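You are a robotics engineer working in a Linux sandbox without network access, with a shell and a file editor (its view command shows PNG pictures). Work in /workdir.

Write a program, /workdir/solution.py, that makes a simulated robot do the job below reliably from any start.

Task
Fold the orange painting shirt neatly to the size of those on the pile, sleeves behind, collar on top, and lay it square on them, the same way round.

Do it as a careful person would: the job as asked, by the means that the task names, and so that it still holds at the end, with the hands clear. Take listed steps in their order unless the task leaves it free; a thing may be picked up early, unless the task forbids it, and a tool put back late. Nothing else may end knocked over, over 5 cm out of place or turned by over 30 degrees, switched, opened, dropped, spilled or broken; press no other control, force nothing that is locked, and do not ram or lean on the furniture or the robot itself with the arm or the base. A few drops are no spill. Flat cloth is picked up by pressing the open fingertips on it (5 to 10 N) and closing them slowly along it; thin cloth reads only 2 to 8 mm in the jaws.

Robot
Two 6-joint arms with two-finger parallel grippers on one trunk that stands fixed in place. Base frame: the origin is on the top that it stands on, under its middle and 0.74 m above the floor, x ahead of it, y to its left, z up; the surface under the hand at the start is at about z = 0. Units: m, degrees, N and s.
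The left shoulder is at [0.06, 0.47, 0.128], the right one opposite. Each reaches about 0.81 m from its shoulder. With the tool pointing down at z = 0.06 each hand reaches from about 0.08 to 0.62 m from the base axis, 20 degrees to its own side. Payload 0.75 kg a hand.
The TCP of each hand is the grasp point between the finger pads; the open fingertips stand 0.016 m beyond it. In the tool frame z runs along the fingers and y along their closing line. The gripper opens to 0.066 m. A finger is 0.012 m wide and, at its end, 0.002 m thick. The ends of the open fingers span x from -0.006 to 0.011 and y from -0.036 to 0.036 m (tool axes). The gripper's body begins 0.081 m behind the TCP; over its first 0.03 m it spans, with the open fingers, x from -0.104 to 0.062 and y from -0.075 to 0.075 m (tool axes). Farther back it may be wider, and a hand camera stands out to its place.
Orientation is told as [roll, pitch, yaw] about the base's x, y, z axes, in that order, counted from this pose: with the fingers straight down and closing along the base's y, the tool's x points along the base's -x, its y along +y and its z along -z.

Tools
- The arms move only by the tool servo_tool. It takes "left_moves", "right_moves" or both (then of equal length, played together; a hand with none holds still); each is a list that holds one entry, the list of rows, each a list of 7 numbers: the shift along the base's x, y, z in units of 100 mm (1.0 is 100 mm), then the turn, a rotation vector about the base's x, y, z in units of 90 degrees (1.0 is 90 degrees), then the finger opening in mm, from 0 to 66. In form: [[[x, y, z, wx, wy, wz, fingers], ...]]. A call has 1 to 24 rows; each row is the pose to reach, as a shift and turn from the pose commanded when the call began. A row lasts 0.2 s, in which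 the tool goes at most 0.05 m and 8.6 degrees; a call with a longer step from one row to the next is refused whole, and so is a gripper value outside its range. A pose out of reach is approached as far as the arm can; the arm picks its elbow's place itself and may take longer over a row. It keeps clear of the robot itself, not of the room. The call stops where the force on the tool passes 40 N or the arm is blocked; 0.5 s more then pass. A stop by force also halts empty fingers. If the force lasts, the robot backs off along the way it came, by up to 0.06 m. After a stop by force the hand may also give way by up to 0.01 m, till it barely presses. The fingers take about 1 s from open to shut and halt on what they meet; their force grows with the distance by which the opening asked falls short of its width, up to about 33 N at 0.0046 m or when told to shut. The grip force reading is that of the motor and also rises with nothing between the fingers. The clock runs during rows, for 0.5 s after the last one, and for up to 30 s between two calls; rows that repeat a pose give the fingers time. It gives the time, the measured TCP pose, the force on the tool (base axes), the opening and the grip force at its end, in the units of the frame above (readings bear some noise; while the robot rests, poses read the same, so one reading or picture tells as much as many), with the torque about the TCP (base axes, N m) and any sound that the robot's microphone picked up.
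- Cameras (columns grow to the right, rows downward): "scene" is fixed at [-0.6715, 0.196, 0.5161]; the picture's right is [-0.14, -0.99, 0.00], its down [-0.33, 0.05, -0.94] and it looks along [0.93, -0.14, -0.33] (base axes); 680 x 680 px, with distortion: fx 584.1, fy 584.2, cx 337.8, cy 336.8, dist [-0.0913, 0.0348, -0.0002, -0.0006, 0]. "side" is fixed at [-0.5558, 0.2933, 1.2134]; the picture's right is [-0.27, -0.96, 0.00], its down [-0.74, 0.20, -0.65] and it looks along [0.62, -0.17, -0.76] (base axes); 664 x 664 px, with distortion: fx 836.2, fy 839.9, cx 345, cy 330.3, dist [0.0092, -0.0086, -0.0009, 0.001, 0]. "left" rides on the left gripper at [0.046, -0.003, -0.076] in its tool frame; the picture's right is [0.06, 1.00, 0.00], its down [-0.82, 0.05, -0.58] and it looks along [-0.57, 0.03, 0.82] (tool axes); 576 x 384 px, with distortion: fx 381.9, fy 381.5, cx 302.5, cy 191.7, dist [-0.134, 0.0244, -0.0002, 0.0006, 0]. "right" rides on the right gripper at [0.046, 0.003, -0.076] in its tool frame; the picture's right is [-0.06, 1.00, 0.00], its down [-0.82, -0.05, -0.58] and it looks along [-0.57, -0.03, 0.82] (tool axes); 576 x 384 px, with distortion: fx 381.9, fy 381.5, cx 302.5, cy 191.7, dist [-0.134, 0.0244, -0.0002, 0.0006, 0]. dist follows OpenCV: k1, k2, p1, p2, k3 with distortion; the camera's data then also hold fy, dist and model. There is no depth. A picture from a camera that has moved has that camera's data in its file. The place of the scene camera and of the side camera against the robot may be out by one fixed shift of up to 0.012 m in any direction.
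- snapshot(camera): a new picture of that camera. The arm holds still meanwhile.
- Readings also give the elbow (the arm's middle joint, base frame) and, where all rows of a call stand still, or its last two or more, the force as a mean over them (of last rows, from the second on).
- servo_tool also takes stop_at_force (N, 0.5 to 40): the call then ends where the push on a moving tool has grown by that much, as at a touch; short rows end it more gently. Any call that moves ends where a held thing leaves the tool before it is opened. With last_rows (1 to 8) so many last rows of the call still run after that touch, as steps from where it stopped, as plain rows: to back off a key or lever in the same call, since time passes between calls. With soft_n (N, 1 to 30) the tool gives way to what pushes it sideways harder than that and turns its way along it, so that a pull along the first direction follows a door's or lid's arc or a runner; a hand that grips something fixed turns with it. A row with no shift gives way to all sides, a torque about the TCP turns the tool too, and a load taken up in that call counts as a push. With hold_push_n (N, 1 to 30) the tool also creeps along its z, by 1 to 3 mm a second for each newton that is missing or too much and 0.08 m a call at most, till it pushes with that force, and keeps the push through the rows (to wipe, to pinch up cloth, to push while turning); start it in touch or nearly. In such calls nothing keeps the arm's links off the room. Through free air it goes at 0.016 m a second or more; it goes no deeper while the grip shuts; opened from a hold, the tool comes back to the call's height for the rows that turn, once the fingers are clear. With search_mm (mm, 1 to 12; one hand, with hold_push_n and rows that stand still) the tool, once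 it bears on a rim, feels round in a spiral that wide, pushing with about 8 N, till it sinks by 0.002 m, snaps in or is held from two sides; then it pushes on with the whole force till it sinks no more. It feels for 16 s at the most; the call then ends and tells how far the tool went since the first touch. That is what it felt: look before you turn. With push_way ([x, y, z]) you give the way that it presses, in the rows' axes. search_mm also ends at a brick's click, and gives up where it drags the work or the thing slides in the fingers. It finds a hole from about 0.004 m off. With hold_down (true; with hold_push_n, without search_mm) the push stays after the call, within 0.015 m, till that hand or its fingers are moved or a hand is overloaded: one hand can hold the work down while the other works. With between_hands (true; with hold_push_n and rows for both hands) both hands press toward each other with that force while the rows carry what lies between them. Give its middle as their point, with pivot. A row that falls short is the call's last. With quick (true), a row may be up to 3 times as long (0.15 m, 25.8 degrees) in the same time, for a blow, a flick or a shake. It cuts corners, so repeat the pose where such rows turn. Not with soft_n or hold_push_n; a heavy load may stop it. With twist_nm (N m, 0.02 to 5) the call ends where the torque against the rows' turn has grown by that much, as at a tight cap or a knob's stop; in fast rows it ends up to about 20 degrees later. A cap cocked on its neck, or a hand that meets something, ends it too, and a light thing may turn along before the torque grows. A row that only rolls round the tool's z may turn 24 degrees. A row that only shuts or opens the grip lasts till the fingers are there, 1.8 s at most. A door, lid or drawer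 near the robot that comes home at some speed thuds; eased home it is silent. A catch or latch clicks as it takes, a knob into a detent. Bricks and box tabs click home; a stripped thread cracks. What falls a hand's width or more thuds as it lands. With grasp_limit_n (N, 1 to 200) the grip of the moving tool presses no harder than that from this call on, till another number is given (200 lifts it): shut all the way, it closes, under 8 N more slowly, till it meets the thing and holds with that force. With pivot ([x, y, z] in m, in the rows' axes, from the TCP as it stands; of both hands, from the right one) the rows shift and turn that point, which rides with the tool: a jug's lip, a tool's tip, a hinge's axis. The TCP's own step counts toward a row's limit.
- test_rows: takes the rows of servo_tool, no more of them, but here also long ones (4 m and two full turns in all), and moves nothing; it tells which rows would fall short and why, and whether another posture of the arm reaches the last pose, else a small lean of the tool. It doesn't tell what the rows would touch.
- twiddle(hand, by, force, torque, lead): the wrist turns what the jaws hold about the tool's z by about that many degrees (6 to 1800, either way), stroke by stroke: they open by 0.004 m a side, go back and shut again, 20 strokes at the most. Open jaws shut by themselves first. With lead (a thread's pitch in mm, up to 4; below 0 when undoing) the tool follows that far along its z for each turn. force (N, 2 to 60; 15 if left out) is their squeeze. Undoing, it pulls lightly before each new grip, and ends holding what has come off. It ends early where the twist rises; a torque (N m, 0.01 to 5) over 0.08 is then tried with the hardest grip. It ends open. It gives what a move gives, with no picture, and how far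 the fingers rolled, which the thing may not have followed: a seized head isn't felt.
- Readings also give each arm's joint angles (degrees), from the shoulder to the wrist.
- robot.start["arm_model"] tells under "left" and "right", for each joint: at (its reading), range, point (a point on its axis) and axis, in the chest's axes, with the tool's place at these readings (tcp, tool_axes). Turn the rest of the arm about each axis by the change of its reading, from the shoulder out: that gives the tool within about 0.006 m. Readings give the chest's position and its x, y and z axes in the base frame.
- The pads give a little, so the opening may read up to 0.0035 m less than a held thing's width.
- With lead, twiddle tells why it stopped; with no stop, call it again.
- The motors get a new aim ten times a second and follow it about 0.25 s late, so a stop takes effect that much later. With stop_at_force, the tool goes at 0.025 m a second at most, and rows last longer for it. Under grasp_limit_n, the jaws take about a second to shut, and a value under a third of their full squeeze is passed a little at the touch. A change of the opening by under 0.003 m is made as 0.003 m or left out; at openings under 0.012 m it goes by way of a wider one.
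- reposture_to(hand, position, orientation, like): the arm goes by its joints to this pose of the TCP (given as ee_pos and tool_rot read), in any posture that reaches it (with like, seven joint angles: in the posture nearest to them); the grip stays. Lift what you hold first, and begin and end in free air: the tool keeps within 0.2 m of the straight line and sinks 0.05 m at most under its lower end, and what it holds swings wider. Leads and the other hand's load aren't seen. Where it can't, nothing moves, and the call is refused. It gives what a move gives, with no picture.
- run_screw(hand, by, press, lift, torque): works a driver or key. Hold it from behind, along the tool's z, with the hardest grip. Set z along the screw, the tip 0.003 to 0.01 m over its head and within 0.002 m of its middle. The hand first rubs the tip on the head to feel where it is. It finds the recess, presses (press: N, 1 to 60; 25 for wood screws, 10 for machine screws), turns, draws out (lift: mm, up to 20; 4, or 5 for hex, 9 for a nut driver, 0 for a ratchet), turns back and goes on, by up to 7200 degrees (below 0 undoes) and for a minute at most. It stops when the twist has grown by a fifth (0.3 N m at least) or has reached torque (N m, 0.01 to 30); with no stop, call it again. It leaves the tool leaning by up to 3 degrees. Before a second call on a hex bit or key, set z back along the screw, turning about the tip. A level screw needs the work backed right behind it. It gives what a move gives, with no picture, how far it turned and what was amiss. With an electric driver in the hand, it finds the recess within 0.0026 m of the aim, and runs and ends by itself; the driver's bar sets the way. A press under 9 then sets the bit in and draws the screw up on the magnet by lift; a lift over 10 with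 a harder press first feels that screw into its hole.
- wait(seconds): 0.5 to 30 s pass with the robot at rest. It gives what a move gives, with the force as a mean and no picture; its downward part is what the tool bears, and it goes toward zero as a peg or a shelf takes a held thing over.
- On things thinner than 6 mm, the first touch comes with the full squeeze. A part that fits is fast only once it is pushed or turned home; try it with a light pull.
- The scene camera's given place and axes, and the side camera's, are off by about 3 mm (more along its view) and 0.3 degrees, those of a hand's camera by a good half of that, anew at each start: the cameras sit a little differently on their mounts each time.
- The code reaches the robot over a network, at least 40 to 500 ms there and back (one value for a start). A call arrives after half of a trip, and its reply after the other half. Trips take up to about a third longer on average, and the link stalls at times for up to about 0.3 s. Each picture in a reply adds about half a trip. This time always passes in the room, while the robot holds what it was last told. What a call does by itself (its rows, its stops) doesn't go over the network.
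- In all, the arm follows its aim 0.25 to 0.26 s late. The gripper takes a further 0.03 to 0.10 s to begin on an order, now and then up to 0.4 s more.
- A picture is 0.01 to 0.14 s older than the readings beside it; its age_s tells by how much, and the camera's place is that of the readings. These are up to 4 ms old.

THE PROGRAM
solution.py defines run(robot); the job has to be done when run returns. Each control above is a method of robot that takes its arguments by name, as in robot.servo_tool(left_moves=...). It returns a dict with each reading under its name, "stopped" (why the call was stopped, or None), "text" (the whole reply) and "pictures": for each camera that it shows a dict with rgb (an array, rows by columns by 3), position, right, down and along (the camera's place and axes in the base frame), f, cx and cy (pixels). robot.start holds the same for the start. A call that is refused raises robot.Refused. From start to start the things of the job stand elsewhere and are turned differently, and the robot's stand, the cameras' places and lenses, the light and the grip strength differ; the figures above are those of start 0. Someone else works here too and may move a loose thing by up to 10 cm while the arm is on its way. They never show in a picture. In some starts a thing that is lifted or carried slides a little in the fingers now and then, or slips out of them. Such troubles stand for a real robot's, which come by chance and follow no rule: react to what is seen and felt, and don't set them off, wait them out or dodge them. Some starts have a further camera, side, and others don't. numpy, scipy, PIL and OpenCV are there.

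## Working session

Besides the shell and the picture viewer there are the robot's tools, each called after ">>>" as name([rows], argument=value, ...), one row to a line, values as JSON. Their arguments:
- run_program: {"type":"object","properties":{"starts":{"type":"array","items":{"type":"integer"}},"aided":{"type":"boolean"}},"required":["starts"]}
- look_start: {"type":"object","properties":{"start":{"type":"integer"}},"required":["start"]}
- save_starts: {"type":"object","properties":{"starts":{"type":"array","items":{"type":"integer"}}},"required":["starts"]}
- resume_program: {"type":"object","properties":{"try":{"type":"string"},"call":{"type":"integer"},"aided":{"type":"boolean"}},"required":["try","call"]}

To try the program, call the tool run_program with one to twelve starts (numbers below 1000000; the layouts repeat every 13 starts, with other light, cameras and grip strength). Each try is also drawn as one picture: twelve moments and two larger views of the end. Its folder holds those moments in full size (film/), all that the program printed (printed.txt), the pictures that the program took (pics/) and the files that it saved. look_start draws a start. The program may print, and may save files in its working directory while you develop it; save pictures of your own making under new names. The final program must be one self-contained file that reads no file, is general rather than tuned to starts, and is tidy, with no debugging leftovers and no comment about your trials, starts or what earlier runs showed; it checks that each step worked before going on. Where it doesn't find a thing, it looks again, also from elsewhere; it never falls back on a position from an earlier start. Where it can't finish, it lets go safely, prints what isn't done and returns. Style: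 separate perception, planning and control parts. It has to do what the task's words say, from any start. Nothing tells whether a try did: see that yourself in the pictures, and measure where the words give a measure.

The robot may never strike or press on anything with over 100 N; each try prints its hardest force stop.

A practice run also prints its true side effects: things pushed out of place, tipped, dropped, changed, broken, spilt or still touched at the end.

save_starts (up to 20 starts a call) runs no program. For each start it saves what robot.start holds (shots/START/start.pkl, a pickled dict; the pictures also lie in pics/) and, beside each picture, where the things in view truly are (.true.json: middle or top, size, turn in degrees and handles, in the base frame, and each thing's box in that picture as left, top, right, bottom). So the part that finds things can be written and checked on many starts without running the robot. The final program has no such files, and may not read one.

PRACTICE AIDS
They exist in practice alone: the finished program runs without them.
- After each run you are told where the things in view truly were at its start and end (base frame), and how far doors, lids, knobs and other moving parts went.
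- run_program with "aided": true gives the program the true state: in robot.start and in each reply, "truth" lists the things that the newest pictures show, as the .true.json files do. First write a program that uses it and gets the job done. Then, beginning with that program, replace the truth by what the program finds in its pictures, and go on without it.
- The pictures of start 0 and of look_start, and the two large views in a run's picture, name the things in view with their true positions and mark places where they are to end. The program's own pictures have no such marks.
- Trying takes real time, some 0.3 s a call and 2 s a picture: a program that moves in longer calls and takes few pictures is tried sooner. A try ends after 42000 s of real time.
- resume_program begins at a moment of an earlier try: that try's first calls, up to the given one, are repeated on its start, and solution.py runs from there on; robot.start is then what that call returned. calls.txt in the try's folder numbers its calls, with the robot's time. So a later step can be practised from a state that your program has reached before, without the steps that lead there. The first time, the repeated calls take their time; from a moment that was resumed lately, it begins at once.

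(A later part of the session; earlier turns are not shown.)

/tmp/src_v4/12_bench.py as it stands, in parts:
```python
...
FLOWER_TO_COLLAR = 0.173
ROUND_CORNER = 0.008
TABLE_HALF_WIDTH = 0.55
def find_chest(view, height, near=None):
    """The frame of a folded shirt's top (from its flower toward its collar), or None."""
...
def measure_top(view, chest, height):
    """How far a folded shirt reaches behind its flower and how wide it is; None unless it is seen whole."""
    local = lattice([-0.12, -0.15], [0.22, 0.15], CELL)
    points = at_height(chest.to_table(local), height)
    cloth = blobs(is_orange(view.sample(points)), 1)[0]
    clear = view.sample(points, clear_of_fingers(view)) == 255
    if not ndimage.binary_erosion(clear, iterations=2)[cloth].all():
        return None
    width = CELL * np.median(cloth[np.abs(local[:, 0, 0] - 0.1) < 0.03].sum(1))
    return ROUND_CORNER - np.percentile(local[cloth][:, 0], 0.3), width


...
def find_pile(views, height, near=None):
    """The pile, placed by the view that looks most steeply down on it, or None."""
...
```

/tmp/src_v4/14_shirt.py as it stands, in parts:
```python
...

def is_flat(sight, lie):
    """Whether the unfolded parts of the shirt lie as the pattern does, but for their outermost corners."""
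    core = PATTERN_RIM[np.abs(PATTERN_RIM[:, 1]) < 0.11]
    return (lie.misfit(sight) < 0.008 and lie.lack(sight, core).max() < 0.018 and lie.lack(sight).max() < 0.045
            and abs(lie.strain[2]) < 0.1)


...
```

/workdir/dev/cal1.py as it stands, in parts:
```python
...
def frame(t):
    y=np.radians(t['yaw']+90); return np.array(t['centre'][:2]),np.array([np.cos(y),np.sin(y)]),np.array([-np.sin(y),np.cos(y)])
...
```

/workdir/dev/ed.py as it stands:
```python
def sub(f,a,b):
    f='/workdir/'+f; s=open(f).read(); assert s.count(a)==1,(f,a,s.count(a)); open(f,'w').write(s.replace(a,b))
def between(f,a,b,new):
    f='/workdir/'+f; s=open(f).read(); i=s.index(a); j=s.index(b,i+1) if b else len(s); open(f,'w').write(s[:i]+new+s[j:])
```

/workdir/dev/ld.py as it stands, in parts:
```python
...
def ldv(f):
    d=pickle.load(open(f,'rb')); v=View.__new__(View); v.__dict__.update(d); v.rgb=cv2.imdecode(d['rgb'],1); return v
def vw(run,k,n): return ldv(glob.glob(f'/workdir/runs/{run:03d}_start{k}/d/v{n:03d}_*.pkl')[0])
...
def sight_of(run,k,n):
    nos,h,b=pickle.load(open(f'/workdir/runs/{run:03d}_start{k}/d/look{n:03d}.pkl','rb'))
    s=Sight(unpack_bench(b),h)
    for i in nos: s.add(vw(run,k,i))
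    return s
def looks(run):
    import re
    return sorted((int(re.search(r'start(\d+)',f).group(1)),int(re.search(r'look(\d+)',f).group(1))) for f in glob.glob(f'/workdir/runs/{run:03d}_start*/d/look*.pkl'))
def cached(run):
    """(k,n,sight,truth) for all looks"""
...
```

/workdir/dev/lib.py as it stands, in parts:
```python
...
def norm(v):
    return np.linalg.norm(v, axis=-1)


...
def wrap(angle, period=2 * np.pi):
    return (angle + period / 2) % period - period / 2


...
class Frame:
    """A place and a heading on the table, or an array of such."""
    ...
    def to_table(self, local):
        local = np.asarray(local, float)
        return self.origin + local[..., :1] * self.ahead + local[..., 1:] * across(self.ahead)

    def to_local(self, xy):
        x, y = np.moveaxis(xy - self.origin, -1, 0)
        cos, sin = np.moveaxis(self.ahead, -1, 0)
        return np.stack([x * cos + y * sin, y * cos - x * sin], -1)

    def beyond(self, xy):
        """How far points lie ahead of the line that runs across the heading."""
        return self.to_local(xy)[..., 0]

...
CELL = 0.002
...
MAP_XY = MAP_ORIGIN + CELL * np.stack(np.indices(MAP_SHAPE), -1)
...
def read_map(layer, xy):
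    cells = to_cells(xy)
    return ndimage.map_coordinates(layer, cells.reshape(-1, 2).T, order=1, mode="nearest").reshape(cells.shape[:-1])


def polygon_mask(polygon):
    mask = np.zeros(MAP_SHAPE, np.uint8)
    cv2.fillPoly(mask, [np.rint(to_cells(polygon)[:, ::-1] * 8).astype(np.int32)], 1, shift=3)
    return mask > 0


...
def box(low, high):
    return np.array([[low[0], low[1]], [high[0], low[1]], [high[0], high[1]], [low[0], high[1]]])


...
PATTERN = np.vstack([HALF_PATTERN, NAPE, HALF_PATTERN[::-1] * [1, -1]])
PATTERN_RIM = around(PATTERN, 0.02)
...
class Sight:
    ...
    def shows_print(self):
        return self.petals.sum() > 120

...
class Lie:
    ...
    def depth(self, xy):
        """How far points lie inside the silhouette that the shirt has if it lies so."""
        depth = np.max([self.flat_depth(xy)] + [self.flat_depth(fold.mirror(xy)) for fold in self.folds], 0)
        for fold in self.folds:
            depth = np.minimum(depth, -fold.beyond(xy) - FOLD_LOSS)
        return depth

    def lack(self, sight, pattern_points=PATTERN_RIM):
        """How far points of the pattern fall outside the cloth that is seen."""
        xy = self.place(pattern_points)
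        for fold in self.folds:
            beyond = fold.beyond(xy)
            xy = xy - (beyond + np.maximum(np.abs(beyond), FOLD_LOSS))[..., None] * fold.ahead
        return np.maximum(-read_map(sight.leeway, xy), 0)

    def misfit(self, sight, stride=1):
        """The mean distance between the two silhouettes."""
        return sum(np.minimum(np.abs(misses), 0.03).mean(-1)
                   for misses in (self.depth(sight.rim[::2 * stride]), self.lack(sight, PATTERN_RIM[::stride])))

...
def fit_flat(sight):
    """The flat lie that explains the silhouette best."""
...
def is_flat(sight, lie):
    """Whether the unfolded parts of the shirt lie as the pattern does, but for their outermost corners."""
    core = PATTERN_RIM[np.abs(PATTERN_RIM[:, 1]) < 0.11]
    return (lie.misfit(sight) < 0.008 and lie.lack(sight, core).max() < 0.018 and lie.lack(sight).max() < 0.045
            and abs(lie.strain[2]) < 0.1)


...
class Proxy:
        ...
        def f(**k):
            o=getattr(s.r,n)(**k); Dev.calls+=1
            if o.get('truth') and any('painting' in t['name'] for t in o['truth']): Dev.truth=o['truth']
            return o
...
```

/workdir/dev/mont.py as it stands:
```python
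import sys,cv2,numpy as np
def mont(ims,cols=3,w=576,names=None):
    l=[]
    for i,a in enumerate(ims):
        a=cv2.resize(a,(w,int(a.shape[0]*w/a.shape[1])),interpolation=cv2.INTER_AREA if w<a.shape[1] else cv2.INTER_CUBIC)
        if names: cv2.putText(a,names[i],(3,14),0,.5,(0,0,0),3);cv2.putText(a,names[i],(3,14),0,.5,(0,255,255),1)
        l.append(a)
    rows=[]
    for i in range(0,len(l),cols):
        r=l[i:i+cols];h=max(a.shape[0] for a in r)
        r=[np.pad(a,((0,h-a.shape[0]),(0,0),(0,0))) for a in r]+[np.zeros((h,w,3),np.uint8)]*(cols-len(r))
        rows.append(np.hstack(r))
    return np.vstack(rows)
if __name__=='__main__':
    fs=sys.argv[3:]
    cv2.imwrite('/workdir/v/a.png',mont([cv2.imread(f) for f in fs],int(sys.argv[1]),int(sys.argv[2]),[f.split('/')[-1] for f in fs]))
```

View /workdir/v/a.png

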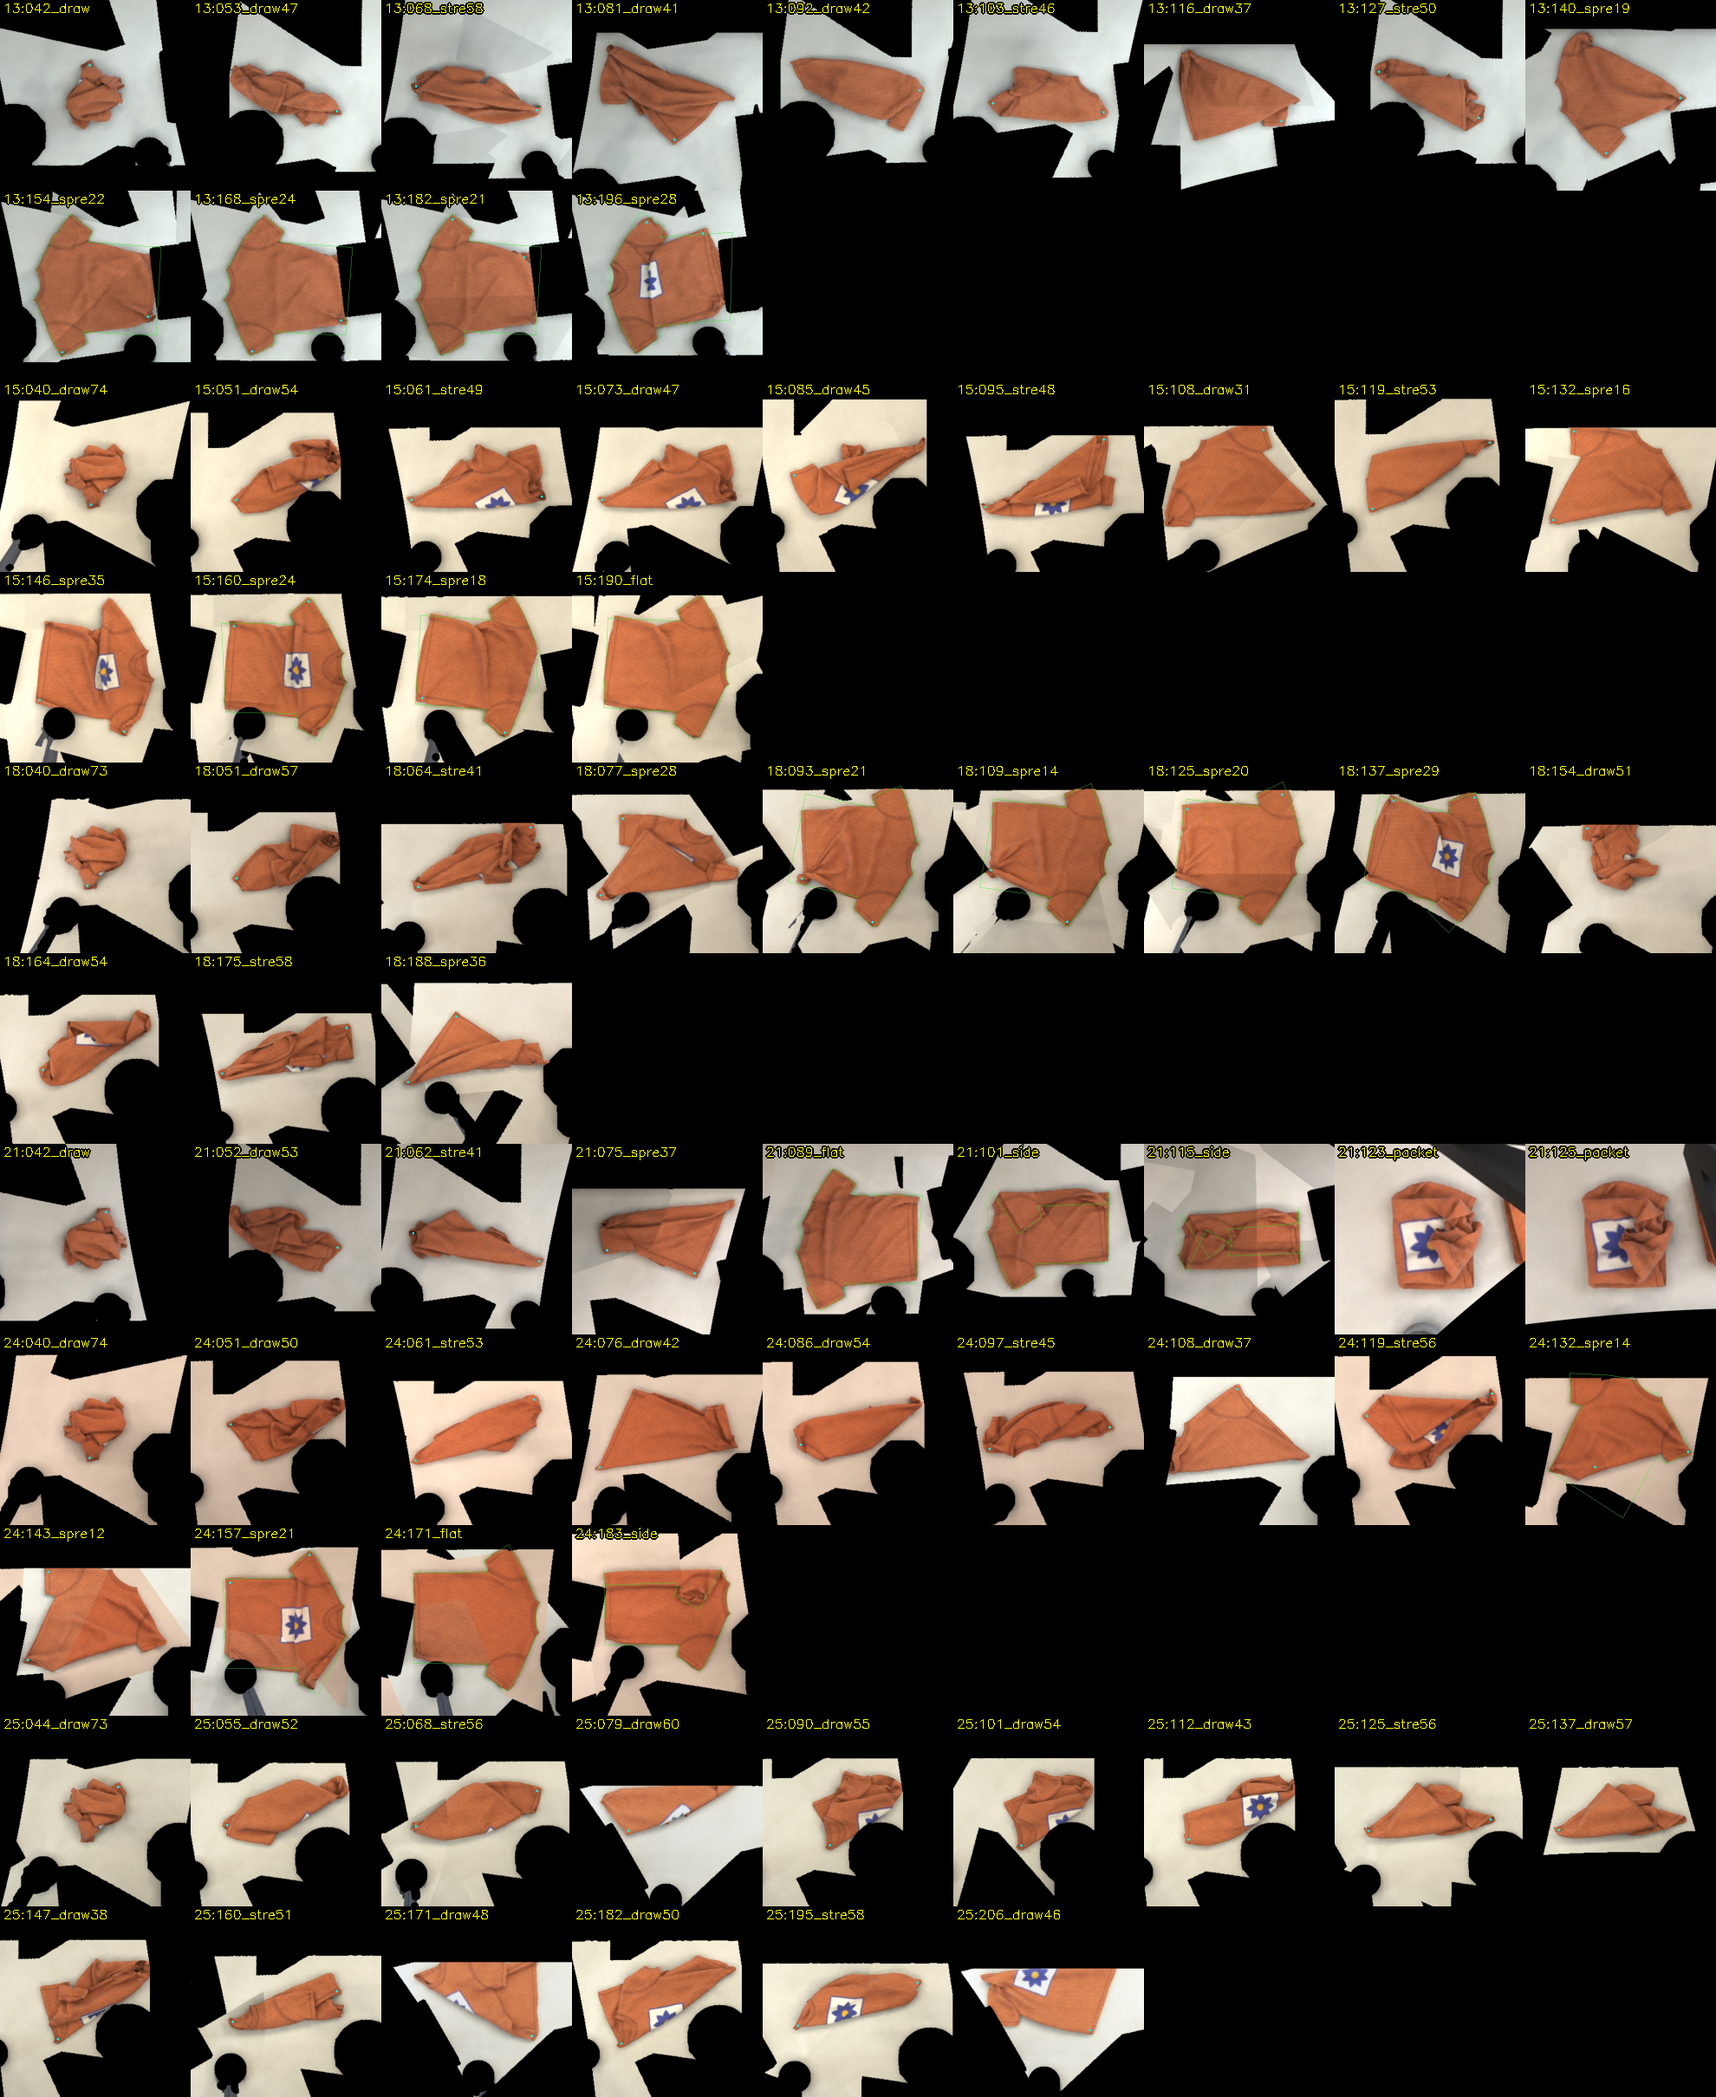

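```bash
cd /workdir && cat > /tmp/t.py <<'EOF'
from ld import *
A=polygon_mask(PATTERN).sum()
for k,n,s,t in cached(9):
    if s.cloth.sum()<.66*A: continue
    lie=fit_flat(s); core=PATTERN_RIM[np.abs(PATTERN_RIM[:,1])<.11]
    if lie.misfit(s)>.024: continue
    e=''
    if t:
        C=np.array(t['own_corners'])[:,:2]; N=np.array(t['neck'])[:2]; e=f"len {norm(N-C[:2].mean(0)):.3f} hem {norm(C[0]-C[1]):.3f} span {norm(C[2]-C[3]):.3f} open {t['lies_open']}"
    print(k,n,f'area {s.cloth.sum()/A:.2f} mis {lie.misfit(s)*1e3:.1f} core {lie.lack(s,core).max()*1e3:.0f} lack {lie.lack(s).max()*1e3:.0f} out {-lie.depth(s.rim).min()*1e3:.0f}',lie.strain.round(2),'P' if s.shows_print() else '-','FLAT' if is_flat(s,lie) else '-',e,lie.frame.origin.round(2),round(np.degrees(wrap(lie.frame.angle))))
EOF
dev/py /tmp/t.py; grep -h "LIE side\|halfw" runs/009_*/log.txt | cut -c1-130
```

```text
13 154 area 0.87 mis 13.4 core 7 lack 52 out 6 [-0.02 -0.01 -0.01] - - len 0.389 hem 0.202 span 0.472 open 0.87 [ 0.2  -0.06] 86
13 168 area 0.86 mis 12.8 core 19 lack 37 out 7 [-0.02 -0.01  0.01] - - len 0.381 hem 0.222 span 0.465 open 0.86 [ 0.2  -0.08] 86
13 182 area 0.87 mis 12.9 core 11 lack 38 out 6 [-0.02 -0.01  0.  ] - - len 0.379 hem 0.224 span 0.466 open 0.87 [ 0.2  -0.07] 86
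13 196 area 0.84 mis 15.1 core 21 lack 47 out 21 [-0.02 -0.03  0.09] P - len 0.357 hem 0.234 span 0.452 open 0.85 [ 0.23 -0.08] 94
14 108 area 0.72 mis 15.7 core 23 lack 46 out 18 [-0.01  0.    0.01] - - len 0.205 hem 0.287 span 0.489 open 0.73 [0.2  0.01] -5
14 179 area 0.98 mis 3.2 core 7 lack 7 out 5 [-0.02  0.01 -0.01] P FLAT len 0.417 hem 0.302 span 0.491 open 0.98 [ 0.22 -0.1 ] 88
14 195 area 0.98 mis 3.1 core 7 lack 15 out 5 [-0.01  0.01  0.03] - FLAT len 0.411 hem 0.283 span 0.489 open 0.97 [ 0.22 -0.12] 88
14 207 area 0.76 mis 23.3 core 7 lack 129 out 8 [-0.02 -0.04 -0.06] - - len 0.416 hem 0.173 span 0.206 open 0.76 [ 0.16 -0.12] 80
15 146 area 0.84 mis 21.6 core 33 lack 47 out 19 [-0.04 -0.01 -0.02] P - len 0.367 hem 0.260 span 0.443 open 0.83 [0.18 0.09] -88
15 160 area 0.92 mis 9.2 core 20 lack 27 out 13 [-0.04 -0.01 -0.06] P - len 0.399 hem 0.295 span 0.459 open 0.9 [0.19 0.09] -91
15 174 area 0.90 mis 12.7 core 39 lack 39 out 7 [-0.03 -0.01 -0.01] - - len 0.369 hem 0.267 span 0.488 open 0.88 [0.23 0.08] -94
15 190 area 0.96 mis 6.0 core 9 lack 21 out 9 [-0.02 -0.   -0.  ] - FLAT len 0.405 hem 0.288 span 0.493 open 0.95 [0.21 0.09] -93
16 91 area 0.88 mis 5.8 core 8 lack 10 out 8 [-0.06 -0.03  0.02] P FLAT len 0.408 hem 0.260 span 0.480 open 0.89 [ 0.2 -0.1] 84
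16 105 area 0.88 mis 16.2 core 56 lack 56 out 6 [-0.04 -0.    0.03] - - len 0.338 hem 0.281 span 0.430 open 0.86 [ 0.21 -0.12] 86
16 119 area 0.96 mis 2.8 core 5 lack 8 out 4 [-0.02 -0.    0.03] - FLAT len 0.408 hem 0.275 span 0.487 open 0.97 [ 0.21 -0.12] 87
18 93 area 0.87 mis 16.2 core 30 lack 36 out 9 [-0.03 -0.   -0.01] - - len 0.383 hem 0.241 span 0.497 open 0.86 [0.23 0.08] -102
18 109 area 0.91 mis 9.7 core 16 lack 40 out 6 [-0.03  0.    0.04] - - len 0.403 hem 0.238 span 0.496 open 0.9 [0.21 0.09] -97
18 125 area 0.94 mis 8.2 core 9 lack 38 out 11 [-0.03  0.01  0.05] - - len 0.403 hem 0.217 span 0.493 open 0.92 [0.21 0.08] -96
18 137 area 0.92 mis 9.7 core 12 lack 29 out 8 [-0.02 -0.01 -0.06] P - len 0.393 hem 0.267 span 0.421 open 0.9 [0.24 0.08] -105
19 89 area 0.95 mis 10.4 core 46 lack 46 out 9 [-0.01  0.01  0.02] - - len 0.384 hem 0.304 span 0.490 open 0.93 [0.23 0.1 ] -96
19 103 area 0.99 mis 5.1 core 9 lack 15 out 11 [-0.02  0.01  0.01] - FLAT len 0.409 hem 0.284 span 0.493 open 0.96 [0.21 0.11] -91
19 115 area 0.76 mis 23.6 core 14 lack 123 out 12 [-0.02 -0.05  0.09] - - len 0.410 hem 0.182 span 0.231 open 0.74 [0.15 0.11] -82
20 92 area 0.93 mis 7.8 core 9 lack 16 out 14 [-0.03 -0.01  0.01] P FLAT len 0.396 hem 0.283 span 0.485 open 0.92 [ 0.21 -0.06] 88
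20 108 area 0.94 mis 4.8 core 8 lack 25 out 6 [-0.04 -0.    0.01] - FLAT len 0.398 hem 0.255 span 0.464 open 0.92 [ 0.21 -0.08] 86
21 89 area 0.92 mis 7.8 core 16 lack 16 out 12 [-0.04 -0.01  0.08] - FLAT len 0.392 hem 0.264 span 0.473 open 0.92 [ 0.22 -0.11] 90
22 149 area 0.98 mis 4.9 core 10 lack 23 out 9 [-0.01  0.01 -0.01] - FLAT len 0.407 hem 0.294 span 0.474 open 0.95 [ 0.22 -0.12] 90
23 157 area 0.99 mis 3.9 core 7 lack 13 out 6 [-0.02  0.01 -0.02] P FLAT len 0.417 hem 0.281 span 0.492 open 0.97 [ 0.22 -0.08] 88
23 171 area 0.98 mis 4.4 core 7 lack 20 out 9 [-0.02  0.    0.03] - FLAT len 0.411 hem 0.266 span 0.482 open 0.97 [ 0.22 -0.1 ] 88
24 132 area 0.74 mis 18.3 core 113 lack 171 out 13 [-0.02 -0.01  0.07] - - len 0.322 hem 0.217 span 0.480 open 0.75 [ 0.04 -0.04] -29
24 143 area 0.75 mis 22.6 core 92 lack 92 out 29 [-0.   -0.01 -0.06] - - len 0.322 hem 0.217 span 0.480 open 0.75 [ 0.49 -0.13] -174
24 157 area 0.91 mis 8.5 core 8 lack 25 out 14 [-0.05 -0.   -0.02] P - len 0.392 hem 0.254 span 0.446 open 0.89 [0.18 0.06] -89
24 171 area 1.00 mis 3.3 core 3 lack 21 out 5 [-0.01  0.01  0.  ] - FLAT len 0.419 hem 0.274 span 0.493 open 0.98 [0.2  0.08] -90
24 183 area 0.78 mis 22.6 core 12 lack 123 out 8 [-0.01 -0.04  0.08] - - len 0.423 hem 0.164 span 0.246 open 0.77 [0.16 0.08] -82
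LIE side misfit 2.5 lack 12 [ 0.2215 -0.1208] 88 strain [-0.014 -0.     0.039] folds 1 print 0
halfwidths [array([0.094, 0.096])]
LIE side misfit 1.8 lack 4 [ 0.2092 -0.119 ] 87 strain [-0.02   0.001  0.001] folds 2 print 0
halfwidths [array([0.103, 0.093]), array([0.082, 0.087])]
LIE side misfit 2.5 lack 19 [ 0.207  -0.1165] 87 strain [-0.016 -0.002  0.033] folds 1 print 0
halfwidths [array([0.092, 0.09 ])]
LIE side misfit 1.9 lack 10 [ 0.1957 -0.117 ] 87 strain [-0.014 -0.001  0.007] folds 2 print 0
halfwidths [array([0.096, 0.088]), array([0.086, 0.097])]
LIE side misfit 3.0 lack 14 [0.2195 0.1137] 270 strain [-0.019  0.002 -0.008] folds 1 print 0
halfwidths [array([0.091, 0.101])]
LIE side misfit 1.9 lack 11 [0.2108 0.1143] 270 strain [-0.017 -0.     0.01 ] folds 2 print 0
halfwidths [array([0.095, 0.098]), array([0.092, 0.094])]
LIE side misfit 4.7 lack 26 [ 0.2186 -0.0803] 86 strain [-0.034 -0.005  0.02 ] folds 1 print 0
halfwidths [array([0.083, 0.095])]
LIE side misfit 3.0 lack 10 [ 0.1994 -0.0821] 85 strain [-0.033 -0.001  0.001] folds 2 print 0
halfwidths [array([0.095, 0.095]), array([0.09, 0.1 ])]
LIE side misfit 7.9 lack 27 [ 0.2337 -0.1067] 91 strain [-0.02   0.     0.029] folds 1 print 0
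halfwidths [array([0.096, 0.092])]
LIE side misfit 6.2 lack 24 [ 0.2373 -0.1104] 93 strain [-0.026  0.     0.002] folds 2 print 0
halfwidths [array([0.092, 0.088]), array([0.103, 0.102])]
LIE side misfit 3.4 lack 18 [ 0.2385 -0.1208] 91 strain [-0.029 -0.004  0.017] folds 1 print 0
halfwidths [array([0.088, 0.095])]
LIE side misfit 1.8 lack 7 [ 0.2165 -0.1325] 90 strain [-0.014  0.     0.007] folds 2 print 0
halfwidths [array([0.093, 0.098]), array([0.079, 0.08 ])]
LIE side misfit 2.4 lack 11 [ 0.2231 -0.0972] 87 strain [-0.014 -0.003  0.034] folds 1 print 0
halfwidths [array([0.097, 0.094])]
LIE side misfit 2.2 lack 7 [ 0.2034 -0.0975] 87 strain [-0.012  0.001  0.005] folds 2 print 0
halfwidths [array([0.111, 0.091]), array([0.078, 0.098])]
LIE side misfit 2.7 lack 18 [0.2127 0.0815] 270 strain [-0.009  0.002 -0.014] folds 1 print 0
halfwidths [array([0.098, 0.103])]
```

```bash
cd /workdir && cat > /tmp/e.py <<'EOF'
from ed import *
sub('src/12_bench.py','ROUND_CORNER = 0.008','ROUND_CORNER = 0.013')
sub('src/12_bench.py','''    width = CELL * np.median(cloth[np.abs(local[:, 0, 0] - 0.1) < 0.03].sum(1))
''','''    band = cloth[np.abs(local[:, 0, 0] - 0.1) < 0.03]
    width = 2 * CELL * min(np.median(half.sum(1)) for half in np.array_split(band, 2, axis=1))
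''')
between('src/14_shirt.py','def is_flat',None,'''def is_flat(sight, lie, ease=0.0):
    """Whether the shirt lies as the pattern does, but for its outermost corners; ease (m) widens the limits."""
    core = PATTERN_RIM[np.abs(PATTERN_RIM[:, 1]) < 0.11]
    return (lie.misfit(sight) < 0.0065 + ease and lie.lack(sight, core).max() < 0.013 + ease
            and lie.lack(sight).max() < 0.035 + 5 * ease and np.abs(lie.strain).max() < 0.07)


class Oblong:
    """The box round a silhouette with two straight sides. Its frame lies at its rear end and heads along its middle
    to the collar; the bulge tells how far anything sticks out at its sides or rear."""

    def __init__(self, sight, angle):
        self.sight, self.frame = sight, Frame(MAP_XY[sight.cloth].mean(0), angle)
        for _ in range(3):
            along = self.frame.beyond(sight.outline)
            stations = np.linspace(along.min() + 0.02, along.max() - 0.055, 41)
            right, left = self.limits(stations, 1)
            self.width = np.median(left - right)
            plain = np.argsort(np.abs(left - right - self.width))[:30]
            slope, offset = np.polyfit(stations[plain], (left + right)[plain] / 2, 1)
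            self.frame = Frame(self.frame.to_table([0, offset]), self.frame.angle + np.arctan(slope))
        lanes = np.linspace(0.02, 0.08, 31) * [[1], [-1]]
        rear = np.percentile(self.limits(lanes[:, -10:])[0], 30)
        self.frame = Frame(self.frame.to_table([rear, 0]), self.frame.angle)
        front = self.limits(lanes)[1]
        self.length = front.max(1).mean()
        local = self.frame.to_local(sight.outline)
        self.bulge = max(np.abs(local[:, 1]).max() - self.width / 2, -local[:, 0].min())

    def limits(self, offsets, axis=0):
        """Where the cloth begins and ends on lines that run along an axis of the frame, at these offsets from it."""
        steps = np.arange(-0.3, 0.5, 0.001)
        local = np.stack(np.broadcast_arrays(steps, np.asarray(offsets)[..., None]), -1)
        inside = read_map(self.sight.depth, self.frame.to_table(np.roll(local, axis, -1))) > 0
        return steps[inside.argmax(-1)], steps[::-1][inside[..., ::-1].argmax(-1)]

    def corners(self):
        return box([0, -self.width / 2], [self.length, self.width / 2])


''')
EOF
dev/py /tmp/e.py; dev/build.sh dev/x5.py; cat > /tmp/t.py <<'EOF'
from ld import *
def d(o): return f'{o.frame.origin.round(3)} {np.degrees(wrap(o.frame.angle)):.1f} L {o.length:.3f} W {o.width:.3f} bulge {o.bulge:.3f}'
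for k,n,s,t in cached(9):
    if (k,n) in ((19,127),(16,143),(20,132),(22,173),(23,195),(14,221),(21,115)): print(k,n,d(Oblong(s,s.bench.side*np.pi/2)))
for k,n in looks(16):
    s=sight_of(16,k,n); o=Oblong(s,-np.pi/2 if n<150 else np.pi/2); print(n,d(o),[v.position.round(2) for v in s.views])
    if n>150:
        print([t for t in s.views[-1].truth if 'painting' in t['name']])
        for v in s.views:
            c=find_chest(v,.035,o.frame.to_table([.05,0])); print(c and (o.frame.to_local(c.origin),np.degrees(wrap(c.angle-o.frame.angle))))
        print(np.array(o.limits(np.arange(.01,.24,.02),1)))
v=vw(16,19,161); print(v.truth,v.position)
for k in (13,14,15,16,18,19,20,21,22,23,24,25):
    n=[n for kk,n in looks(9) if kk==k][0]; s=sight_of(9,k,n); p=s.bench.pile
    V=[ldv(f) for f in sorted(glob.glob(f'/workdir/runs/009_start{k}/d/v*.pkl')) if n-4<int(f.split('/v')[-1][:3])<n+26]
    q=find_pile(V,p.height,p.frame.origin); print(k,round(q.length,3),round(q.width,3),end='; ')
EOF
dev/py /tmp/t.py
```

```text
built
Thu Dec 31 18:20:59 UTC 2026
14 221 [ 0.22  -0.121] 88.3 L 0.432 W 0.185 bulge 0.004
16 143 [ 0.2   -0.121] 88.5 L 0.437 W 0.186 bulge 0.002
19 127 [0.212 0.116] -90.3 L 0.435 W 0.191 bulge 0.002
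20 132 [ 0.202 -0.087] 85.8 L 0.426 W 0.192 bulge 0.009
21 115 [ 0.232 -0.112] 93.1 L 0.415 W 0.194 bulge 0.008
22 173 [ 0.223 -0.131] 89.4 L 0.435 W 0.177 bulge 0.003
23 195 [ 0.218 -0.106] 89.3 L 0.443 W 0.191 bulge 0.004
133 [0.212 0.116] -90.2 L 0.433 W 0.191 bulge 0.002 [array([ 0.11, -0.21,  0.56])]
141 [0.202 0.154] -92.4 L 0.284 W 0.191 bulge 0.005 [array([ 0.18, -0.07,  0.56])]
152 [ 0.234 -0.081] 97.6 L 0.231 W 0.197 bulge 0.006 [array([ 0.25, -0.  ,  0.44])]
[{'name': 'orange painting shirt', 'centre': [0.215, 0.02, 0.014], 'corners': [[0.324, -0.066, 0.018], [0.293, 0.146, 0.015], [0.119, 0.117, 0.001], [0.135, -0.088, 0.021]], 'top_z': 0.047, 'own_corners': [[0.181, 0.081, 0.009], [0.258, 0.086, 0.01], [0.178, 0.064, 0.013], [0.2, -0.005, 0.015]], 'lies_open': 0.3, 'neck': [0.198, 0.145, 0.002]}]
(array([ 0.0741, -0.0016]), np.float64(1.659614591503376))
[[-0.097 -0.098 -0.098 -0.099 -0.1   -0.1   -0.099 -0.1   -0.096 -0.097 -0.092 -0.013]
 [ 0.1    0.099  0.098  0.098  0.099  0.101  0.104  0.101  0.095  0.088  0.081  0.054]]
[{'name': 'orange painting shirt', 'centre': [0.238, 0.259, 0.057], 'corners': [[0.329, 0.166, 0.061], [0.337, 0.363, 0.055], [0.116, 0.337, 0.062], [0.119, 0.179, 0.048]], 'top_z': 0.086, 'own_corners': [[0.169, 0.233, 0.048], [0.175, 0.312, 0.055], [0.226, 0.25, 0.047], [0.258, 0.236, 0.063]], 'lies_open': 0.3, 'neck': [0.114, 0.247, 0.043]}, {'name': 'folded orange shirt', 'centre': [0.219, 0.263, 0.031], 'size': [0.189, 0.229, 0.021], 'yaw': 93.0, 'tilt': 0, 'foot_top_z': [0.021, 0.042]}] [0.251  0.2806 0.5633]
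13 0.221 0.176; 14 0.222 0.172; 15 0.222 0.176; 16 0.222 0.175; 18 0.222 0.176; 19 0.224 0.176; 20 0.222 0.176; 21 0.222 0.176; 22 0.222 0.176; 23 0.222 0.172; 24 0.222 0.176; 25 0.222 0.176; 
```

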